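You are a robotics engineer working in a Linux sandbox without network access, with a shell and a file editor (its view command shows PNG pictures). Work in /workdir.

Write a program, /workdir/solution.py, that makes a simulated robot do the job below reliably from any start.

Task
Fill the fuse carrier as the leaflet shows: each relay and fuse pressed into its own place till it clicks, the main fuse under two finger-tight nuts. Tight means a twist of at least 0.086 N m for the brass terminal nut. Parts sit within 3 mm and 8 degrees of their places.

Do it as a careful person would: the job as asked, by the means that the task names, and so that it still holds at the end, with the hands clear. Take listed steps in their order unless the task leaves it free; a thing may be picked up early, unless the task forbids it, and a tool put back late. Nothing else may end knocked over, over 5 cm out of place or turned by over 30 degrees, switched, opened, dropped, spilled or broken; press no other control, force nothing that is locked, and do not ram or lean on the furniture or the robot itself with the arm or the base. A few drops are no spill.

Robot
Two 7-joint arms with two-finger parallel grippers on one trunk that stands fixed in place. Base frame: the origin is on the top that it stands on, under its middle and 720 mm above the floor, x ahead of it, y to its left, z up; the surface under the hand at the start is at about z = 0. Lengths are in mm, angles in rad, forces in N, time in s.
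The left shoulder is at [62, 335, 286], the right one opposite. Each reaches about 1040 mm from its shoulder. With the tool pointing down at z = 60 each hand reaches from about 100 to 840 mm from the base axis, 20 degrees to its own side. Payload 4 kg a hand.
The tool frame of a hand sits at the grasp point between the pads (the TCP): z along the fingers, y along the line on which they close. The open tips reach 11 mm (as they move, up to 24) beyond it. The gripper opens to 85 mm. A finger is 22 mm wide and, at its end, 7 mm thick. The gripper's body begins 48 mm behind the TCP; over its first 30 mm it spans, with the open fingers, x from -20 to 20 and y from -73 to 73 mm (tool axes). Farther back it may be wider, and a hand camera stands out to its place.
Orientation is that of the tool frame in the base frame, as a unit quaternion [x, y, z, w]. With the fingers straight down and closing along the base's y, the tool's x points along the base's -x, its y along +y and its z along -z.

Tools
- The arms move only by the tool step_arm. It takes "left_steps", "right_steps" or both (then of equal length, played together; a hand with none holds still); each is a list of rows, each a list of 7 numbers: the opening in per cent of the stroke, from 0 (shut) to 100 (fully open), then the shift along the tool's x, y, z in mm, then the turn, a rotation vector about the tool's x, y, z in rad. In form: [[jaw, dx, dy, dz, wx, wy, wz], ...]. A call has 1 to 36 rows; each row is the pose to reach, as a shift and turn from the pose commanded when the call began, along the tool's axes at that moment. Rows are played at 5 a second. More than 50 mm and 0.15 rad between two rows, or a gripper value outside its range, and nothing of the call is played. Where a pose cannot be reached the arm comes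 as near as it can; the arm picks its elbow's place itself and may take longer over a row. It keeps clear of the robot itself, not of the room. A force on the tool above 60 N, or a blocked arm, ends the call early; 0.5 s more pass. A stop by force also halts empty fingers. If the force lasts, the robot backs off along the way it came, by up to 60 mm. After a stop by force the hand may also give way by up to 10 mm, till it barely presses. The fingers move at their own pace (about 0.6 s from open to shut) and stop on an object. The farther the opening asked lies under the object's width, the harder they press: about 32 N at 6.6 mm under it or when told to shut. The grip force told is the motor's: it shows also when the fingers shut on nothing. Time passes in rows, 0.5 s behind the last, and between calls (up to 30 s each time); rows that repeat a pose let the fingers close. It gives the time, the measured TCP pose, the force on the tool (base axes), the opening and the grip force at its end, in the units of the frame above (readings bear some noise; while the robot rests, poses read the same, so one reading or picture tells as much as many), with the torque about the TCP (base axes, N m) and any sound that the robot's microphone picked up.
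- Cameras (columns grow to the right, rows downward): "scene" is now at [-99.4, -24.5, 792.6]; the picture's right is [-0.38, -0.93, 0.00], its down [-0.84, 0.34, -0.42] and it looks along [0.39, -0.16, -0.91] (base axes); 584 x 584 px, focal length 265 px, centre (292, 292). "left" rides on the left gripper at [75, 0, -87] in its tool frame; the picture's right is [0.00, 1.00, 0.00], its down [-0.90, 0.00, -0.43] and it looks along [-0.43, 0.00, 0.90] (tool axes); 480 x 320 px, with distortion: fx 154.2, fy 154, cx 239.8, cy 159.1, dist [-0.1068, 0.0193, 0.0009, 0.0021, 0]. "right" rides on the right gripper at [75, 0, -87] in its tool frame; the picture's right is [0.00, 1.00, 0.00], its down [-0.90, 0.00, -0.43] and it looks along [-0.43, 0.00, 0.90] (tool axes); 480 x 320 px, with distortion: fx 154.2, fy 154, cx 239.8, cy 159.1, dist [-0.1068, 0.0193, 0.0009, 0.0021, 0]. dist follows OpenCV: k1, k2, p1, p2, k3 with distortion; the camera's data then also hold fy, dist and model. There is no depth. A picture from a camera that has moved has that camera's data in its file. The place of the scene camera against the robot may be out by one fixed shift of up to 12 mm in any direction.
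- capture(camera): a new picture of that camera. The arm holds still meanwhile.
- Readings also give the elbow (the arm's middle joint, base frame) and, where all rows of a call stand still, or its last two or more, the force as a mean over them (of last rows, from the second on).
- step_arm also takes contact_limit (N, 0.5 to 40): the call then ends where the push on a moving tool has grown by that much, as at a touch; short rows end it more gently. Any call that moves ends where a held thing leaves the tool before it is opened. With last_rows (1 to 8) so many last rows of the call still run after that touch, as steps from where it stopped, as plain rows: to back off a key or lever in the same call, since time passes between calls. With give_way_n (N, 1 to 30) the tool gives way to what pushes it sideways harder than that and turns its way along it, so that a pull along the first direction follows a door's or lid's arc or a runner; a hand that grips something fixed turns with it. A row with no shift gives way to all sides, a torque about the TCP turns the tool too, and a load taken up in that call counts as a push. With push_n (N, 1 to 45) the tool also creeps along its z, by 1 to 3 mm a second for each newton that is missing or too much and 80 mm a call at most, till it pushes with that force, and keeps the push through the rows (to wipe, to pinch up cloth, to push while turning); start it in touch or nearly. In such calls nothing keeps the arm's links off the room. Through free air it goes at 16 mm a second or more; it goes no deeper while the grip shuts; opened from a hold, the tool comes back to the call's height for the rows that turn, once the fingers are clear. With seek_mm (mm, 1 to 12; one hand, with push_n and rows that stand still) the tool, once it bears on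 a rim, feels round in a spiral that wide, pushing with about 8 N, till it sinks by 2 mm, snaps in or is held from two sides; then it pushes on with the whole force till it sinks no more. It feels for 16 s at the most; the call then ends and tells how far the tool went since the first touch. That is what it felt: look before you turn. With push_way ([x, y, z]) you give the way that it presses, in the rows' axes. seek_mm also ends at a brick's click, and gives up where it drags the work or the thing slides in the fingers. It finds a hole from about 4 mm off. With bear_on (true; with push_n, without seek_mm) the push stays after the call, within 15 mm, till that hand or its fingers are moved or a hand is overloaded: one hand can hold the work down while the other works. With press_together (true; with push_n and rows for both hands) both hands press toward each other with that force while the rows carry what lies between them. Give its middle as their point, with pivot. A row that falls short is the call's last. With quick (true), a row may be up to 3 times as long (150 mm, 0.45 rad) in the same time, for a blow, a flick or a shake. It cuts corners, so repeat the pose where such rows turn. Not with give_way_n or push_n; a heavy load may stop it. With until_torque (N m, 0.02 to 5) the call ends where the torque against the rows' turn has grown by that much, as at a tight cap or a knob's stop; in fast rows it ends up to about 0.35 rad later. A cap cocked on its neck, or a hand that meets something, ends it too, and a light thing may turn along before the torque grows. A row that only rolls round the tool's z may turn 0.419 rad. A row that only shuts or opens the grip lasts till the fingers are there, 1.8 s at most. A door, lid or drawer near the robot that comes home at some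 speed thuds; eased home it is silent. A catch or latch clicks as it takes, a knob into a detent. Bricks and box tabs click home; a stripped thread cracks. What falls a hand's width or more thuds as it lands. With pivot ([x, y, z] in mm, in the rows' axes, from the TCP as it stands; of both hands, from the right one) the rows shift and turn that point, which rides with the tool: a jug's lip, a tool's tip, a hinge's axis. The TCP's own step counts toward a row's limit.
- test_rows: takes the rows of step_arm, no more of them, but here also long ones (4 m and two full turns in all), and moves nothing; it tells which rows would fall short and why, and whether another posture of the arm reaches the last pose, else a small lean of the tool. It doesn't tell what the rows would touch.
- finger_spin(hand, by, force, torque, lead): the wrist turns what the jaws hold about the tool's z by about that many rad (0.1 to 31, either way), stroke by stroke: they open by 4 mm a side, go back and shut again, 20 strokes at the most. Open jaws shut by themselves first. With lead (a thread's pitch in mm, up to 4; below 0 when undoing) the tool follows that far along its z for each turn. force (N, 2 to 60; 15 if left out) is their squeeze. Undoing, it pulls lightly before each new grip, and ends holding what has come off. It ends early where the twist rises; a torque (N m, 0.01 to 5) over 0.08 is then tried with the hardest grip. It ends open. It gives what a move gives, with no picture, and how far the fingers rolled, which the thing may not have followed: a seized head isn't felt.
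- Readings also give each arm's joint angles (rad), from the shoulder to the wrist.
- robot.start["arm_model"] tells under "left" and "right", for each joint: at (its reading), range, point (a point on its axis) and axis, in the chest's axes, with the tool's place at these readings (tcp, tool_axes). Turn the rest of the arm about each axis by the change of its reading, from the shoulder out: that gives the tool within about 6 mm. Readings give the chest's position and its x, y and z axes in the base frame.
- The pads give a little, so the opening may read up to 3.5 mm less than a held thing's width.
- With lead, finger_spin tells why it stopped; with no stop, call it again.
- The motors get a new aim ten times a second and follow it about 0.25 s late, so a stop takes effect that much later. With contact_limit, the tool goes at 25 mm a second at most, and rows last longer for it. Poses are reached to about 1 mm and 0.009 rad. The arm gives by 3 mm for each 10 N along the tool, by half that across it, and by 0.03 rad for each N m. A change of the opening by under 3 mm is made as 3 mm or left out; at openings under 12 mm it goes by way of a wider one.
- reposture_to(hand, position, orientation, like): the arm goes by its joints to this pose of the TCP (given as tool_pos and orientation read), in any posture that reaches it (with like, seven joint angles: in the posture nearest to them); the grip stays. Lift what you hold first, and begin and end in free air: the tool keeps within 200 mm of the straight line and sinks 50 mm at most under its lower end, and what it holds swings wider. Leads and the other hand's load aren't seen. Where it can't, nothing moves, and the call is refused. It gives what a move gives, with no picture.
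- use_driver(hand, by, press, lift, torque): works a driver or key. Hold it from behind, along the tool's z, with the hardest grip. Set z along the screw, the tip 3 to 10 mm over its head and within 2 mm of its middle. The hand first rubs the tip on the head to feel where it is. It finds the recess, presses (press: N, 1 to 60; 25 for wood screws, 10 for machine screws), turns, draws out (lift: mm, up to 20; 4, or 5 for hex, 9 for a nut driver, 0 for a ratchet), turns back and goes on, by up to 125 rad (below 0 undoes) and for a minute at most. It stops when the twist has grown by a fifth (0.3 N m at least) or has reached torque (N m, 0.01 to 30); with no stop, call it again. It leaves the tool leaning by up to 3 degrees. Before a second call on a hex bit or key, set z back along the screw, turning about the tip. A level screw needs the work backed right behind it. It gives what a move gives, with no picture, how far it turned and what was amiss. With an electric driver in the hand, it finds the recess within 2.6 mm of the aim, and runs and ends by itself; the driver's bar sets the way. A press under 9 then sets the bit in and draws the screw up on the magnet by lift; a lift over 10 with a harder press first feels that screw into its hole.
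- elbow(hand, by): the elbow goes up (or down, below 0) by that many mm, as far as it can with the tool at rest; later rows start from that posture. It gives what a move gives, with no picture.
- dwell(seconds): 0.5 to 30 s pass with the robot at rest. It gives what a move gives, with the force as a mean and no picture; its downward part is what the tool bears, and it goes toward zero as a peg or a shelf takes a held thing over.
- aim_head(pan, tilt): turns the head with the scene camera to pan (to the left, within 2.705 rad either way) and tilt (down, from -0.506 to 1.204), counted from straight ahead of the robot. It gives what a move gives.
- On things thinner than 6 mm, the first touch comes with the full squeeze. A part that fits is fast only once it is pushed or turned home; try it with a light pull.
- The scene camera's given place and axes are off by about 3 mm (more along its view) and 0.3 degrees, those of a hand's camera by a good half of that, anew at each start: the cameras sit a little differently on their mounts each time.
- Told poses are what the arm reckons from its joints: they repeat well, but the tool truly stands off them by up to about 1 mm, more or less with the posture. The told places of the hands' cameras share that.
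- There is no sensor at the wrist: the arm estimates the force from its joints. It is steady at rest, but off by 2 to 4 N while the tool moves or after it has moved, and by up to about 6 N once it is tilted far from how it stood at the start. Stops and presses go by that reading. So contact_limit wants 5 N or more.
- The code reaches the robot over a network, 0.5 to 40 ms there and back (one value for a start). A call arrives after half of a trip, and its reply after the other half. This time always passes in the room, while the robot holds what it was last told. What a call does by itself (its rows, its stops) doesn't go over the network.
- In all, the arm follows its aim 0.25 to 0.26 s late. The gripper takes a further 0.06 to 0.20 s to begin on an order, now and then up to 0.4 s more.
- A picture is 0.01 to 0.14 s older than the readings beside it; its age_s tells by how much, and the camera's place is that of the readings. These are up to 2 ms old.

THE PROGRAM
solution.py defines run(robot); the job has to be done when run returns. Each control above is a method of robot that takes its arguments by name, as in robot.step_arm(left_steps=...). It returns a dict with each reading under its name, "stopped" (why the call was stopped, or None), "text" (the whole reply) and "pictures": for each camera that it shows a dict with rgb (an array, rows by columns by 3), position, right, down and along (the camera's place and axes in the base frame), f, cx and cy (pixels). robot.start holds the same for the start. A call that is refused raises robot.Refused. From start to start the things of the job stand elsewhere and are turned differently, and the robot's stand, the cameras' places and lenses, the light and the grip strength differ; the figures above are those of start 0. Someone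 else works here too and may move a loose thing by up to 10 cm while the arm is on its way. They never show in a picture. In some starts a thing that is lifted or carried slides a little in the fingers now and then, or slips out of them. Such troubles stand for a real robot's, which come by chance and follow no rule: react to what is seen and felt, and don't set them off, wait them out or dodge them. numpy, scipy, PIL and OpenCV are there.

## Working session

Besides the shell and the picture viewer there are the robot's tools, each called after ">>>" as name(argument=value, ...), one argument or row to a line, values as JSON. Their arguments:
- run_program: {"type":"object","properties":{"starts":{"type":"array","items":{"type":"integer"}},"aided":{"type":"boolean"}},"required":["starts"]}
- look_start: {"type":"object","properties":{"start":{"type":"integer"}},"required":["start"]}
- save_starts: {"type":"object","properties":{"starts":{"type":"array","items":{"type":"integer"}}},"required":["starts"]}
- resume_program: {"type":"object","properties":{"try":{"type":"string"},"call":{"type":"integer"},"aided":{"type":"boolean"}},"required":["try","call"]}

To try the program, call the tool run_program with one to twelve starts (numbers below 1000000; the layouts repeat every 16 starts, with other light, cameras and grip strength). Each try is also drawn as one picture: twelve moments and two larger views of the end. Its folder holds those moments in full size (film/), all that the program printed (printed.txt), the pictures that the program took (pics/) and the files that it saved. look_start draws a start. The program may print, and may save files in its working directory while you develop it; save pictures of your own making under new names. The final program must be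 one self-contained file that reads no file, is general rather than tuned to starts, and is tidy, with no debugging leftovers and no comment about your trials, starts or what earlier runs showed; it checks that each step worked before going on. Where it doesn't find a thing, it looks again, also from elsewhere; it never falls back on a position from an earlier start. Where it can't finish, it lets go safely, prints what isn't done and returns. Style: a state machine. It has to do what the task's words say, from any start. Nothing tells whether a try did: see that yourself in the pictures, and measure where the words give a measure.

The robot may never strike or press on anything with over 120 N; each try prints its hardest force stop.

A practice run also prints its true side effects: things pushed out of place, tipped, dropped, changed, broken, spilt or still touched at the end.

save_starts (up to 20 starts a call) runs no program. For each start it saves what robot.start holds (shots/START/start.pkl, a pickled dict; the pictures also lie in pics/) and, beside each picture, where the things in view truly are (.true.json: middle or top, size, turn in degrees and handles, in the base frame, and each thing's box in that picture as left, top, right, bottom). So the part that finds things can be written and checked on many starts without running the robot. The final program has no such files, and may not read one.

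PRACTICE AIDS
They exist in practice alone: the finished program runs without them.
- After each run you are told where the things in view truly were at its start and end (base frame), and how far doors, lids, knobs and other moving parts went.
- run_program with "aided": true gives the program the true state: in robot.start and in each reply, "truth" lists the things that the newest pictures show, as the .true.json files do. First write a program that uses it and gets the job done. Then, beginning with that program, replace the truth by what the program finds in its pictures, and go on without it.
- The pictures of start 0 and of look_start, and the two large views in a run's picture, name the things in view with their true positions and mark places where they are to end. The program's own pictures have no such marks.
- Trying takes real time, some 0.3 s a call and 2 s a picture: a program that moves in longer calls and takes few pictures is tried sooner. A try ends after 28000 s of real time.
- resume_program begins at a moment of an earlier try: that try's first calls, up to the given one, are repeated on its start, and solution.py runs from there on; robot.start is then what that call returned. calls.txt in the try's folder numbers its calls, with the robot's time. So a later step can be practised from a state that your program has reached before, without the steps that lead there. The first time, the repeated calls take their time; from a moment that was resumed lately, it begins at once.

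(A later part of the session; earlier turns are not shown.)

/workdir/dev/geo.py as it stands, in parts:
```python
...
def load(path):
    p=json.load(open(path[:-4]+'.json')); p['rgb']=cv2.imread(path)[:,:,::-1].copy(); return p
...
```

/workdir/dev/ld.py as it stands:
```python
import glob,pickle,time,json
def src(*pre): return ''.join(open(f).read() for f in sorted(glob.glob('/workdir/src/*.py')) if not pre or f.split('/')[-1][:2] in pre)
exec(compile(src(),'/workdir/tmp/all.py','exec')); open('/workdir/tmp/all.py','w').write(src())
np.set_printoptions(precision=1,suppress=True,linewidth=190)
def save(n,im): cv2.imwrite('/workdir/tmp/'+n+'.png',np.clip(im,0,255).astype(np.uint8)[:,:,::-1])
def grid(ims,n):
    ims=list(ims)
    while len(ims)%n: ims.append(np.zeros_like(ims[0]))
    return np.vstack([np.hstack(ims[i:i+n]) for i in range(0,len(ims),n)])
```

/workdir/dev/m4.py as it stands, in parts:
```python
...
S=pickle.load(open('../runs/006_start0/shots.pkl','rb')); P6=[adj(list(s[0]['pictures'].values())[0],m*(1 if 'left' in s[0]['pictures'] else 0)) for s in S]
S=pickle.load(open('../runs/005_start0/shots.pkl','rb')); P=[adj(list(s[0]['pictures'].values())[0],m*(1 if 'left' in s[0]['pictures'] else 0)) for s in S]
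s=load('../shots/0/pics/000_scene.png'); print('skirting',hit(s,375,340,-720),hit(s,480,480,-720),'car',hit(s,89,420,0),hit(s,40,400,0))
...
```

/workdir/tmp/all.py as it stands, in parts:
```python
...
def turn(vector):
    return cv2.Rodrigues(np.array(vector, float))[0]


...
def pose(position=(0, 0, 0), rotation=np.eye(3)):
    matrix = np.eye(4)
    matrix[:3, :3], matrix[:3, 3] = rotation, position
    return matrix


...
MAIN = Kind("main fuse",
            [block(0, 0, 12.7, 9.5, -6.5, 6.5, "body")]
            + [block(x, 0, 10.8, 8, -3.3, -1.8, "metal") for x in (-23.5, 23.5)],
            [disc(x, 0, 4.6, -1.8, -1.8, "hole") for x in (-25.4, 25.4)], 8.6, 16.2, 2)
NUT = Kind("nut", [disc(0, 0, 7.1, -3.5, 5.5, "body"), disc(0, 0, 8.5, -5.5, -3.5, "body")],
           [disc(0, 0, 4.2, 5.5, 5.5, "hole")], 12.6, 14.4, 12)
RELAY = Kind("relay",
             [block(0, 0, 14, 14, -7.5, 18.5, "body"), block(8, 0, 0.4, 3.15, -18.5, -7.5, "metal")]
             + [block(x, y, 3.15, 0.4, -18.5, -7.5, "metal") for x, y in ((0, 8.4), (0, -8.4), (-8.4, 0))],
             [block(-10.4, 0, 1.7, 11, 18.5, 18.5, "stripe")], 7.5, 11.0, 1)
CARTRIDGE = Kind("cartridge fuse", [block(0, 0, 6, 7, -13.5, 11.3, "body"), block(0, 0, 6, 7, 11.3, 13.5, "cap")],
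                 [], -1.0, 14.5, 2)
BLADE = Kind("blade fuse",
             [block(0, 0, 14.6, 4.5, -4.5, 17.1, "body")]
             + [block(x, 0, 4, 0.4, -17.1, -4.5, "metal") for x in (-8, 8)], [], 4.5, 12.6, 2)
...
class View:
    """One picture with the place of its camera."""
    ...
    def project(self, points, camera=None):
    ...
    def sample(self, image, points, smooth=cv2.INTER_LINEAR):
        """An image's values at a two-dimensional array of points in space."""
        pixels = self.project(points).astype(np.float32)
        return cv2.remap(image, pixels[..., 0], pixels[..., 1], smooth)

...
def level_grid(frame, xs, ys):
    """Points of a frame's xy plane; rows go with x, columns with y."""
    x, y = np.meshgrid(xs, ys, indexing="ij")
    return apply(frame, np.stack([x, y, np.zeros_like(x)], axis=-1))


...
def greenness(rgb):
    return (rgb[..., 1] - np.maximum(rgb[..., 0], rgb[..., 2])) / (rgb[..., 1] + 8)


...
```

View /workdir/tmp/a.png

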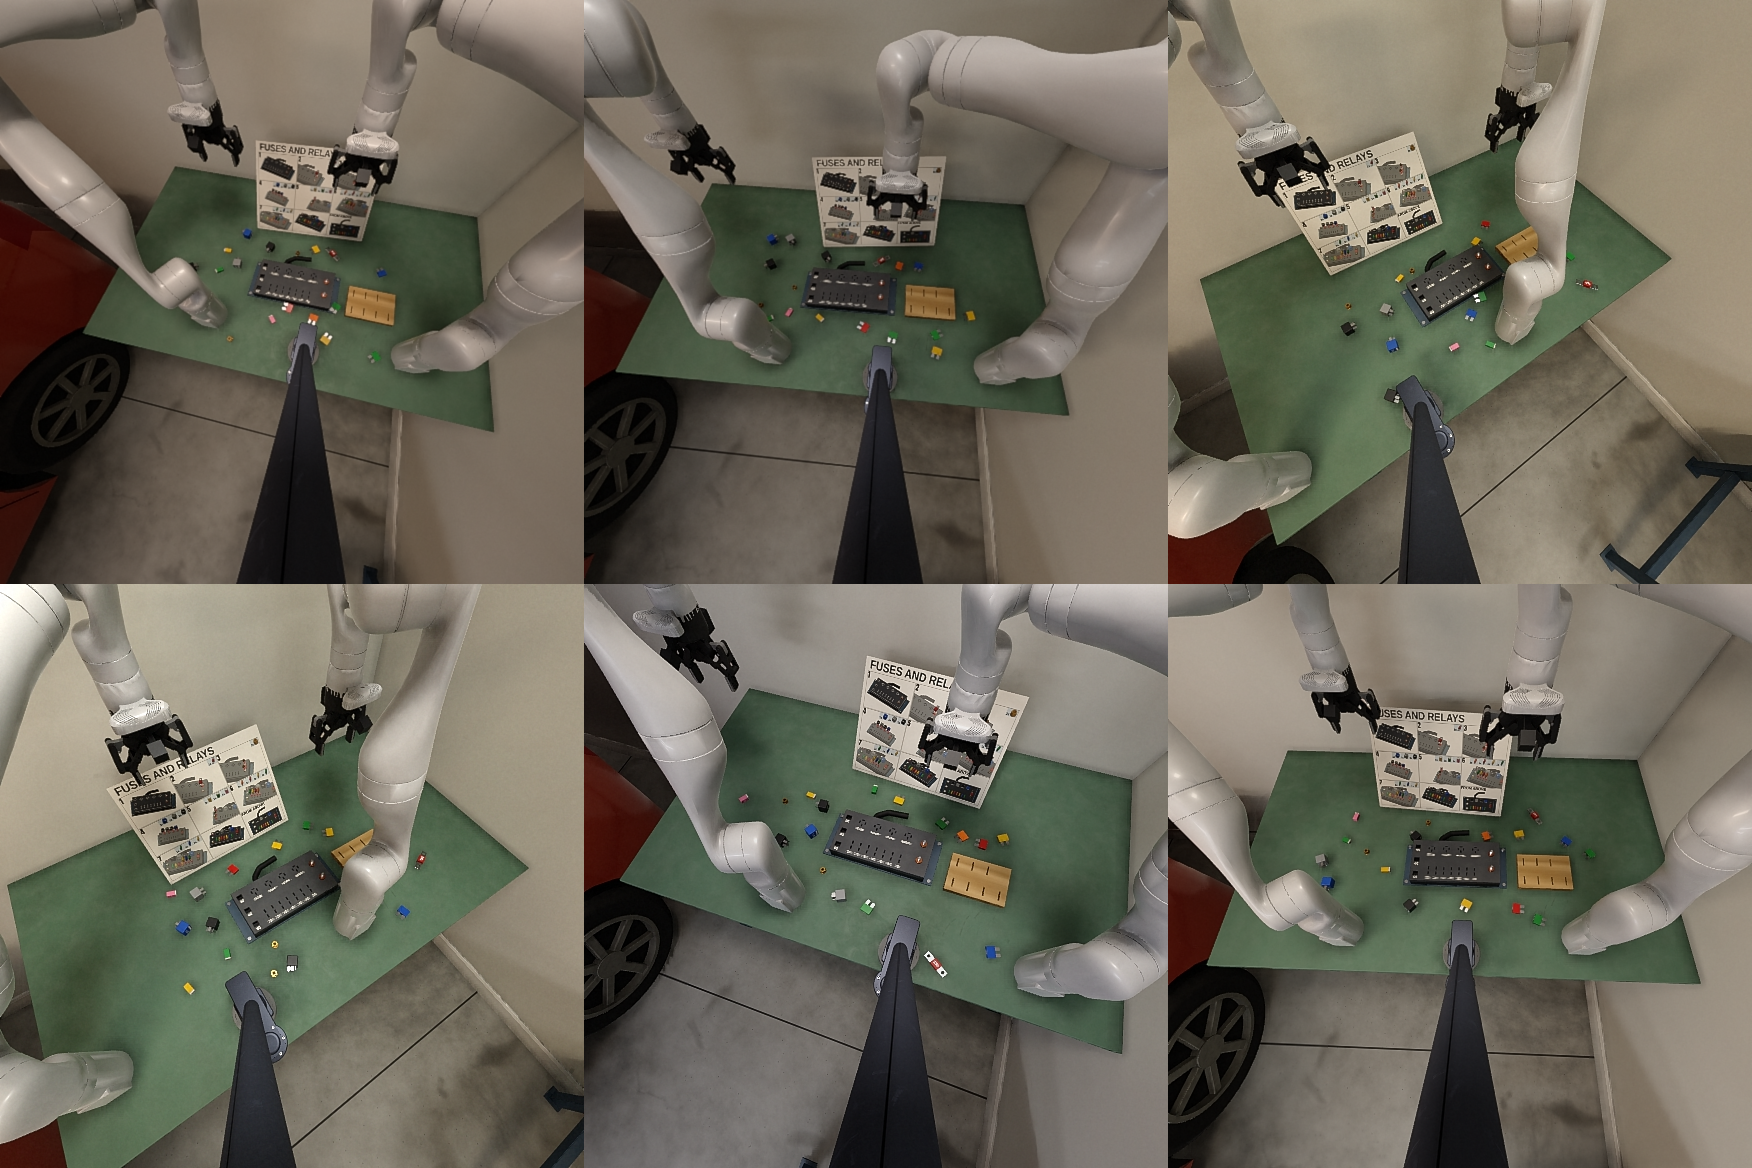

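```bash
cd /workdir/dev; cat > tr.py <<'E'
# truth helpers (development only)
def true_things(r):
    t=r.get('truth') if isinstance(r,dict) else None
    if t is None: return []
    return t['things'] if isinstance(t,dict) else t
def true_kind(name):
    for k,kind in (('main',MAIN),('nut',NUT),('relay',RELAY),('cartridge',CARTRIDGE),('blade',BLADE)):
        if k in name: return kind,{'main':'red','nut':'brass'}.get(k,name.split()[0])
    return None,None
def true_frame(t):
    kind,col=true_kind(t['name']); yaw=t['yaw']; c=t['centre']
    def lie(d,up):
        z=-np.array([np.cos(np.radians(d)),np.sin(np.radians(d)),0])
        if up=='-y': y=-Z; x=np.cross(y,z)
        else: x=Z; y=np.cross(z,x)
        return pose(c,np.array([x,y,z]).T)
    if t['tilt']<45 or kind in(MAIN,NUT): return pose(c,turn(Z*np.radians(yaw+90)))
    if kind is RELAY: return lie(yaw,'-y')
    if kind is BLADE: return lie(yaw+180,'-y')
    return lie(yaw+90,'x')
E
cat >> ld.py <<'E'

exec(open('/workdir/dev/tr.py').read())
def start_of(s): return pickle.load(open(f'/workdir/shots/{s}/start.pkl','rb'))
def truth_of(s,cam): return json.load(open(f'/workdir/shots/{s}/pics/000_{cam}.true.json'))['things']
E
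cat > t4.py <<'E'
from ld import *
import collections
D=collections.defaultdict(list); mats=[]
for s in range(16):
    st=start_of(s)
    for cam in('left','right','scene'):
        v=View(st['pictures'][cam]); g=greenness(v.rgb)>0.08
        mat=np.median(v.rgb[g],axis=0); mats.append(mat)
        for t in truth_of(s,cam):
            kind,col=true_kind(t['name'])
            if kind is None or 'box' not in t: continue
            l,tp,r,b=t['box']; roi=v.rgb[max(tp,0):b+1,max(l,0):r+1].reshape(-1,3)
            if len(roi)<20: continue
            n=roi/mat*[0.76,1,0.69]; c=(n+0.03)/(n+0.03).sum(1,keepdims=True); d=np.linalg.norm(c-np.array([0.76,1,0.69])/2.45,axis=1)
            k=np.argsort(-d)[len(d)//16:len(d)//4]
            D[col,kind.name].append([*np.median(c[k],axis=0),np.median(n[k].mean(1))])
np.set_printoptions(precision=3)
m=np.array(mats); print(np.percentile(m/m[:,1:2],[0,50,100],axis=0),np.percentile(m[:,1],[0,50,100]))
im=np.full((900,900,3),255,np.uint8)
cols=dict(red=(255,0,0),orange=(255,128,0),yellow=(200,200,0),green=(0,160,0),blue=(0,0,255),pink=(255,100,200),black=(0,0,0),grey=(140,140,140),brass=(140,90,20))
for k,a in sorted(D.items()):
    a=np.array(a); print(k,len(a),np.median(a,0),np.percentile(a,10,axis=0),np.percentile(a,90,axis=0))
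    for c in a: cv2.circle(im,(int(c[0]*1000),int(c[2]*1000)),3,cols[k[0]],-1 if 'blade' in k[1] else 1)
cv2.drawMarker(im,(310,282),(0,0,0))
save('a',im)
E
python3 t4.py
```

```text
[[0.732 1.    0.706]
 [0.811 1.    0.76 ]
 [0.853 1.    0.835]] [ 65.   90.5 121. ]
('black', 'relay') 77 [0.348 0.352 0.3   0.378] [0.339 0.346 0.289 0.254] [0.359 0.357 0.31  0.751]
('blue', 'blade fuse') 30 [0.147 0.304 0.551 0.781] [0.124 0.29  0.475 0.623] [0.198 0.314 0.578 1.123]
('blue', 'relay') 44 [0.152 0.306 0.543 0.888] [0.134 0.295 0.477 0.794] [0.207 0.317 0.57  1.144]
('brass', 'nut') 46 [0.486 0.381 0.133 0.538] [0.417 0.376 0.062 0.312] [0.545 0.399 0.196 1.055]
('green', 'blade fuse') 49 [0.198 0.581 0.222 0.717] [0.182 0.448 0.207 0.551] [0.288 0.611 0.259 0.964]
('green', 'cartridge fuse') 38 [0.232 0.532 0.24  0.839] [0.202 0.474 0.221 0.629] [0.266 0.573 0.257 1.134]
('grey', 'relay') 39 [0.341 0.353 0.306 1.39 ] [0.338 0.35  0.302 1.17 ] [0.345 0.356 0.309 1.579]
('orange', 'blade fuse') 38 [0.594 0.316 0.091 1.041] [0.543 0.298 0.074 0.88 ] [0.623 0.328 0.135 1.289]
('pink', 'cartridge fuse') 35 [0.436 0.279 0.286 1.585] [0.412 0.271 0.281 1.383] [0.446 0.297 0.295 1.881]
('red', 'blade fuse') 32 [0.688 0.178 0.131 0.735] [0.542 0.151 0.105 0.582] [0.741 0.255 0.202 1.141]
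('red', 'main fuse') 38 [0.439 0.314 0.239 0.742] [0.397 0.286 0.212 0.558] [0.5   0.342 0.268 1.3  ]
('yellow', 'blade fuse') 74 [0.494 0.422 0.083 1.301] [0.463 0.407 0.054 1.104] [0.519 0.434 0.121 1.592]
('yellow', 'cartridge fuse') 35 [0.477 0.415 0.109 1.434] [0.441 0.401 0.07  1.246] [0.504 0.43  0.152 1.58 ]
```

View /workdir/tmp/a.png

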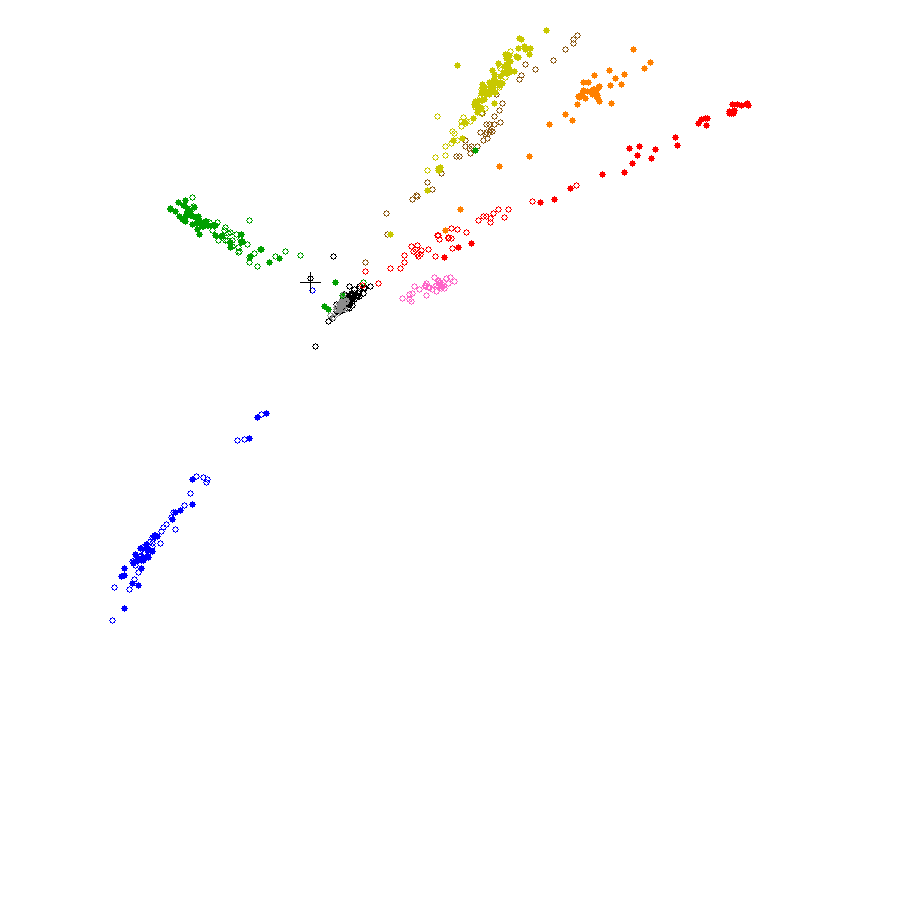

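```bash
cd /workdir/dev; cat > t5.py <<'E'
from ld import *
C=pickle.load(open('carriers.pkl','rb'))
allp=[]
for s in range(16):
    seen={}
    for cam in('left','right','scene'):
        for t in truth_of(s,cam):
            k,c=true_kind(t['name'])
            if k: seen[tuple(t['centre'])]=t
    for t in seen.values():
        k,c=true_kind(t['name']); z={'main fuse':7,'nut':6,'relay':14,'cartridge fuse':6,'blade fuse':5}[k.name]
        rel=np.array(t['centre'][:2])-C[s][:2]; allp.append([*t['centre'][:2],*rel])
        d=np.linalg.norm(np.maximum(np.abs(rel)-[68,155],0))
        if abs(t['centre'][2]-z)>1 or t['tilt'] not in(0,90) or d<28: print(s,t['name'],t['centre'],rel,t['yaw'],t['tilt'],t['foot_top_z'],'d %.0f'%d)
    print(s,len(seen),end='; ')
a=np.array(allp); print(a.min(0),a.max(0))
im=np.full((800,1300,3),255,np.uint8)
for p in a: cv2.circle(im,(int(650-p[3]),int(400-p[2])),3,(0,0,0),-1)
cv2.rectangle(im,(650-155,400-68),(650+155,400+68),(255,0,0)); cv2.rectangle(im,(650+270-81,417-56),(650+270+81,417+56),(255,128,0))
save('a',im)
E
python3 t5.py
```

```text
0 16; 1 red blade fuse [139.0, 83.0, 8.0] [-83.8   5.3] 169.0 90 [0.0, 15.0] d 16
1 green blade fuse [172.0, -79.0, 11.0] [ -50.8 -156.7] -74.0 90 [6.0, 15.0] d 2
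1 16; 2 brass terminal nut [180.0, 35.0, 6.0] [-92.8 109.3] 63.0 0 [0.0, 11.0] d 25
2 16; 3 16; 4 yellow blade fuse [367.0, -430.0, 5.0] [  88.2 -161.7] 24.0 90 [0.0, 9.0] d 21
4 green blade fuse [188.0, -312.0, 8.0] [-90.8 -43.7] 165.0 90 [0.0, 15.0] d 23
4 16; 5 grey relay [363.0, -155.0, 14.0] [ 84.2 111.3] 107.0 90 [0.0, 28.0] d 16
5 yellow blade fuse [197.0, -430.0, 9.0] [ -81.8 -163.7] -155.0 107 [0.0, 19.0] d 16
5 16; 6 yellow cartridge fuse [185.0, -90.0, 6.0] [-79.8 -17.7] -171.0 90 [0.0, 12.0] d 12
6 orange blade fuse [270.0, -238.0, 6.0] [   5.2 -165.7] -90.0 95 [0.0, 12.0] d 11
6 yellow blade fuse [351.0, -227.0, 10.0] [  86.2 -154.7] -37.0 109 [0.0, 20.0] d 18
6 16; 7 14; 8 yellow blade fuse [278.0, -188.0, 23.0] [  -2.8 -219.7] 90.0 0 [6.0, 40.0] d 65
8 blue blade fuse [365.0, -7.0, 5.0] [ 84.2 -38.7] -96.0 90 [0.0, 9.0] d 16
8 16; 9 16; 10 16; 11 blue relay [258.0, 151.0, 14.0] [ 79.2 171.3] 18.0 90 [0.0, 28.0] d 20
11 blue blade fuse [188.0, -199.0, 5.0] [   9.2 -178.7] 175.0 90 [0.0, 9.0] d 24
11 16; 12 16; 13 black relay [370.0, 165.0, 14.0] [ 93.2 133.3] 48.0 90 [0.0, 28.0] d 25
13 16; 14 15; 15 orange blade fuse [313.0, -231.0, 11.0] [  40.2 -166.7] -106.0 90 [6.0, 15.0] d 12
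15 yellow blade fuse [269.0, -239.0, 6.0] [  -3.8 -174.7] -92.0 95 [0.0, 12.0] d 20
15 16; [  -7.  -686.  -272.8 -443.7] [532.  587.  269.2 461.3]
```

View /workdir/tmp/a.png

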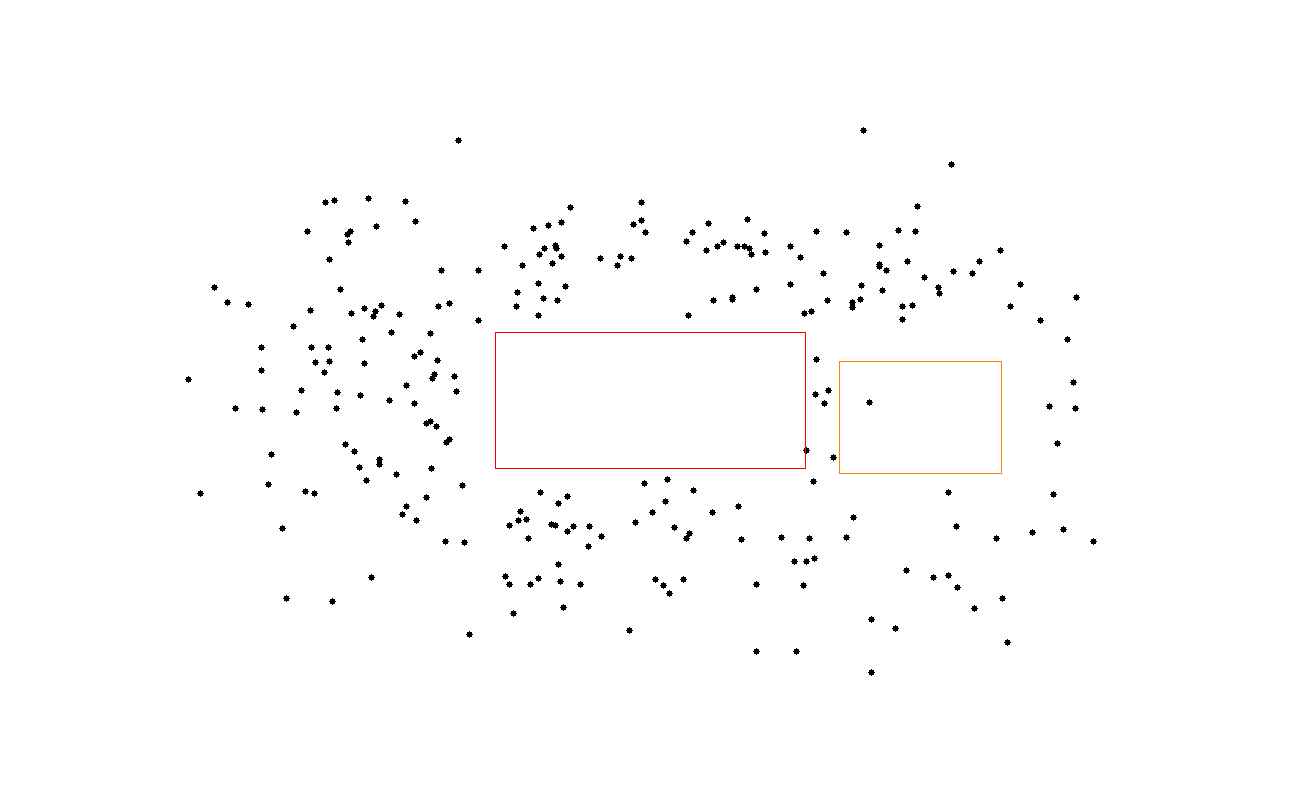

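```bash
cd /workdir/dev; cat > t6.py <<'E'
from ld import *
ims=[]
for s,c in ((1,(139,83,8)),(1,(172,-79,11)),(4,(188,-312,8)),(5,(197,-430,9)),(6,(270,-238,6)),(6,(351,-227,10)),(8,(278,-188,23)),(11,(188,-199,5)),(15,(313,-231,11)),(6,(185,-90,6))):
    st=start_of(s)
    for cam in('left','right','scene'):
        v=View(st['pictures'][cam]); u=v.project(np.array(c,float))
        im=cv2.getRectSubPix(v.rgb,(50,50),tuple(u)); im=cv2.resize(im,None,fx=5,fy=5,interpolation=cv2.INTER_CUBIC)*1.4
        cv2.putText(im,f'{s} {cam}',(3,15),0,.5,(255,255,255)); ims.append(im)
save('a',grid(ims,6))
E
python3 t6.py
```

```text
(no output)
```

View /workdir/tmp/a.png

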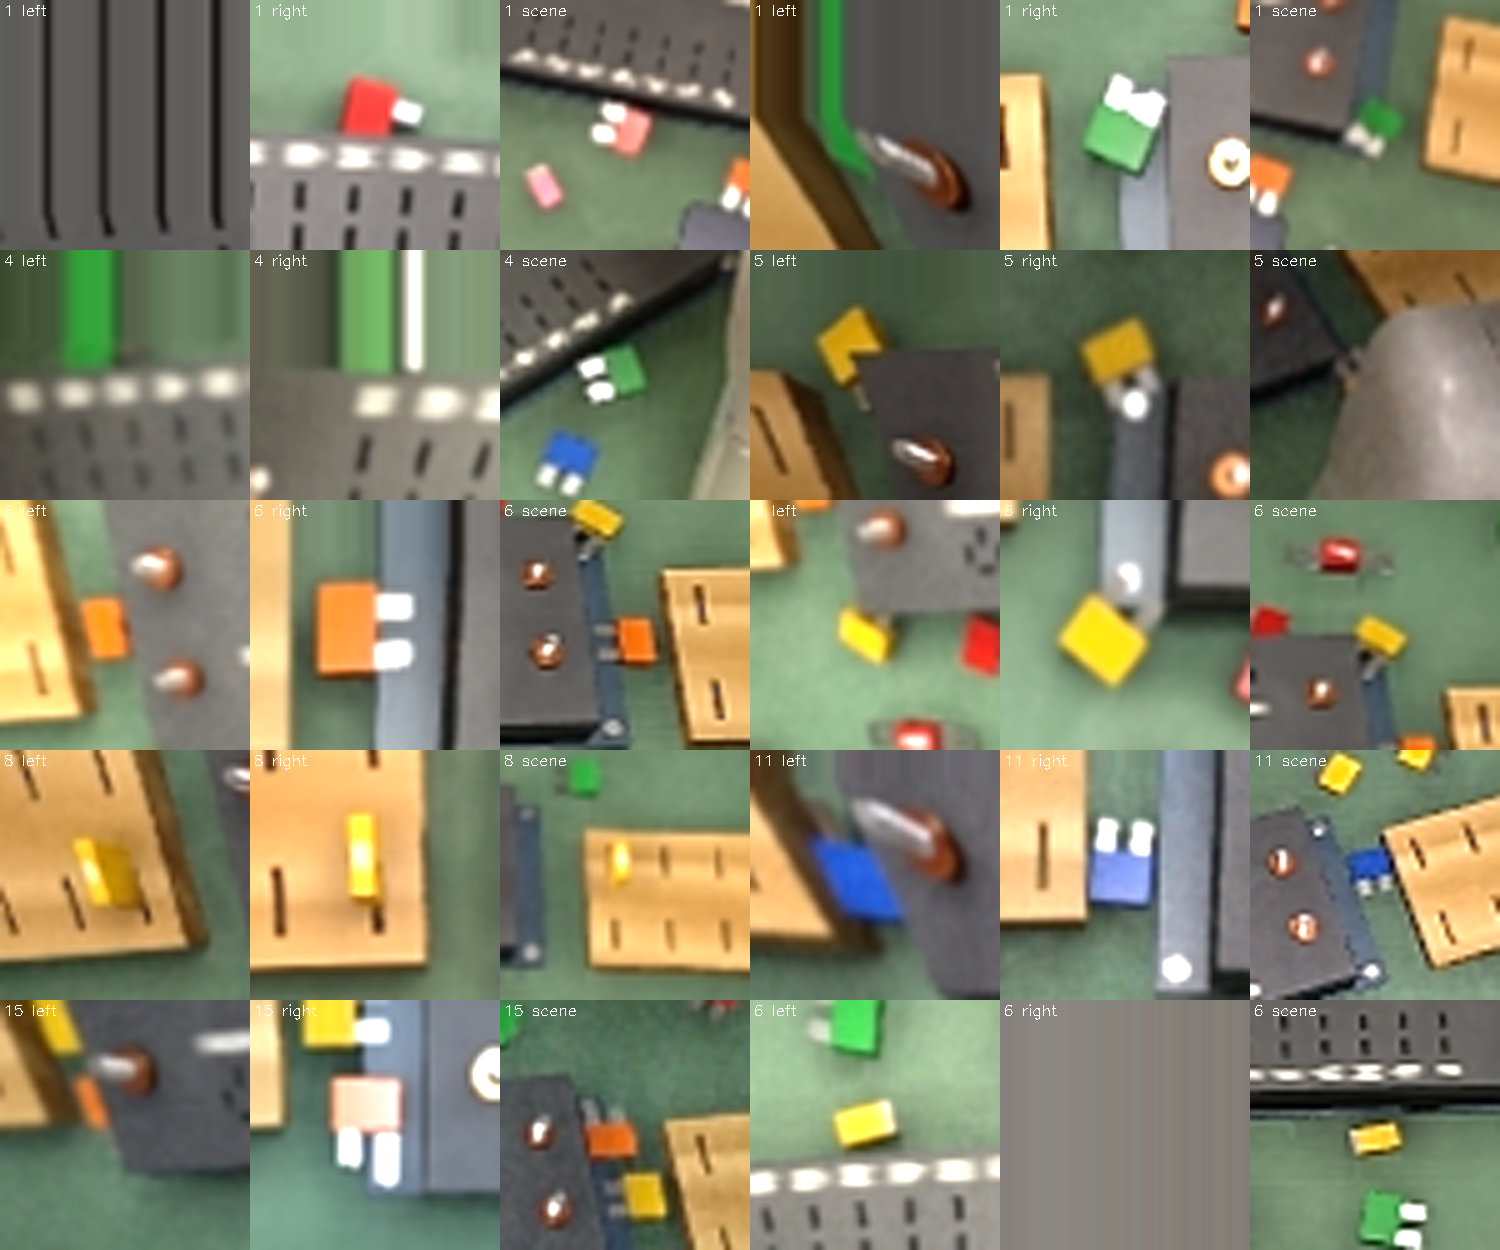

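```bash
cd /workdir/dev; df -h /workdir | tail -1; cat > t7.py <<'E'
from ld import *
S=pickle.load(open('../runs/005_start0/shots.pkl','rb'))
P=[list(s[0]['pictures'].values())[0] for s in S]
C=np.array([272.8,-173.3,42])
ims=[]
def ortho(p,z,xs,ys):
    v=View(p); im=v.sample(v.rgb,level_grid(pose([C[0],C[1],z]),xs,ys),cv2.INTER_CUBIC); im=255*(np.clip(im,0,255)/255)**0.6
    im=np.ascontiguousarray(im)
    for i,x in enumerate(xs):
        if abs(x/10-round(x/10))<1e-6: cv2.line(im,(0,i),(8,i),(255,255,0)); cv2.putText(im,'%d'%x,(10,i+4),0,.35,(255,255,0))
    for j,y in enumerate(ys):
        if abs(y/20-round(y/20))<1e-6: cv2.line(im,(j,0),(j,8),(255,255,0)); cv2.putText(im,'%d'%y,(j-10,20),0,.35,(255,255,0))
    return im
xs=np.arange(100,-100,-.4)
ims=[ortho(P[7],6,xs,np.arange(200,0,-.4)),ortho(P[8],6,xs,np.arange(0,-200,-.4)),ortho(P[14],6,xs,np.arange(0,-200,-.4))]
ims+=[ortho(P[k],z,xs,np.arange(-170,-370,-.4)) for z in(18,24) for k in(3,15,16)]
save('a',grid(ims,3))
E
python3 t7.py
```

```text
/dev/vda        252G  1.5G   80G   2% /
```

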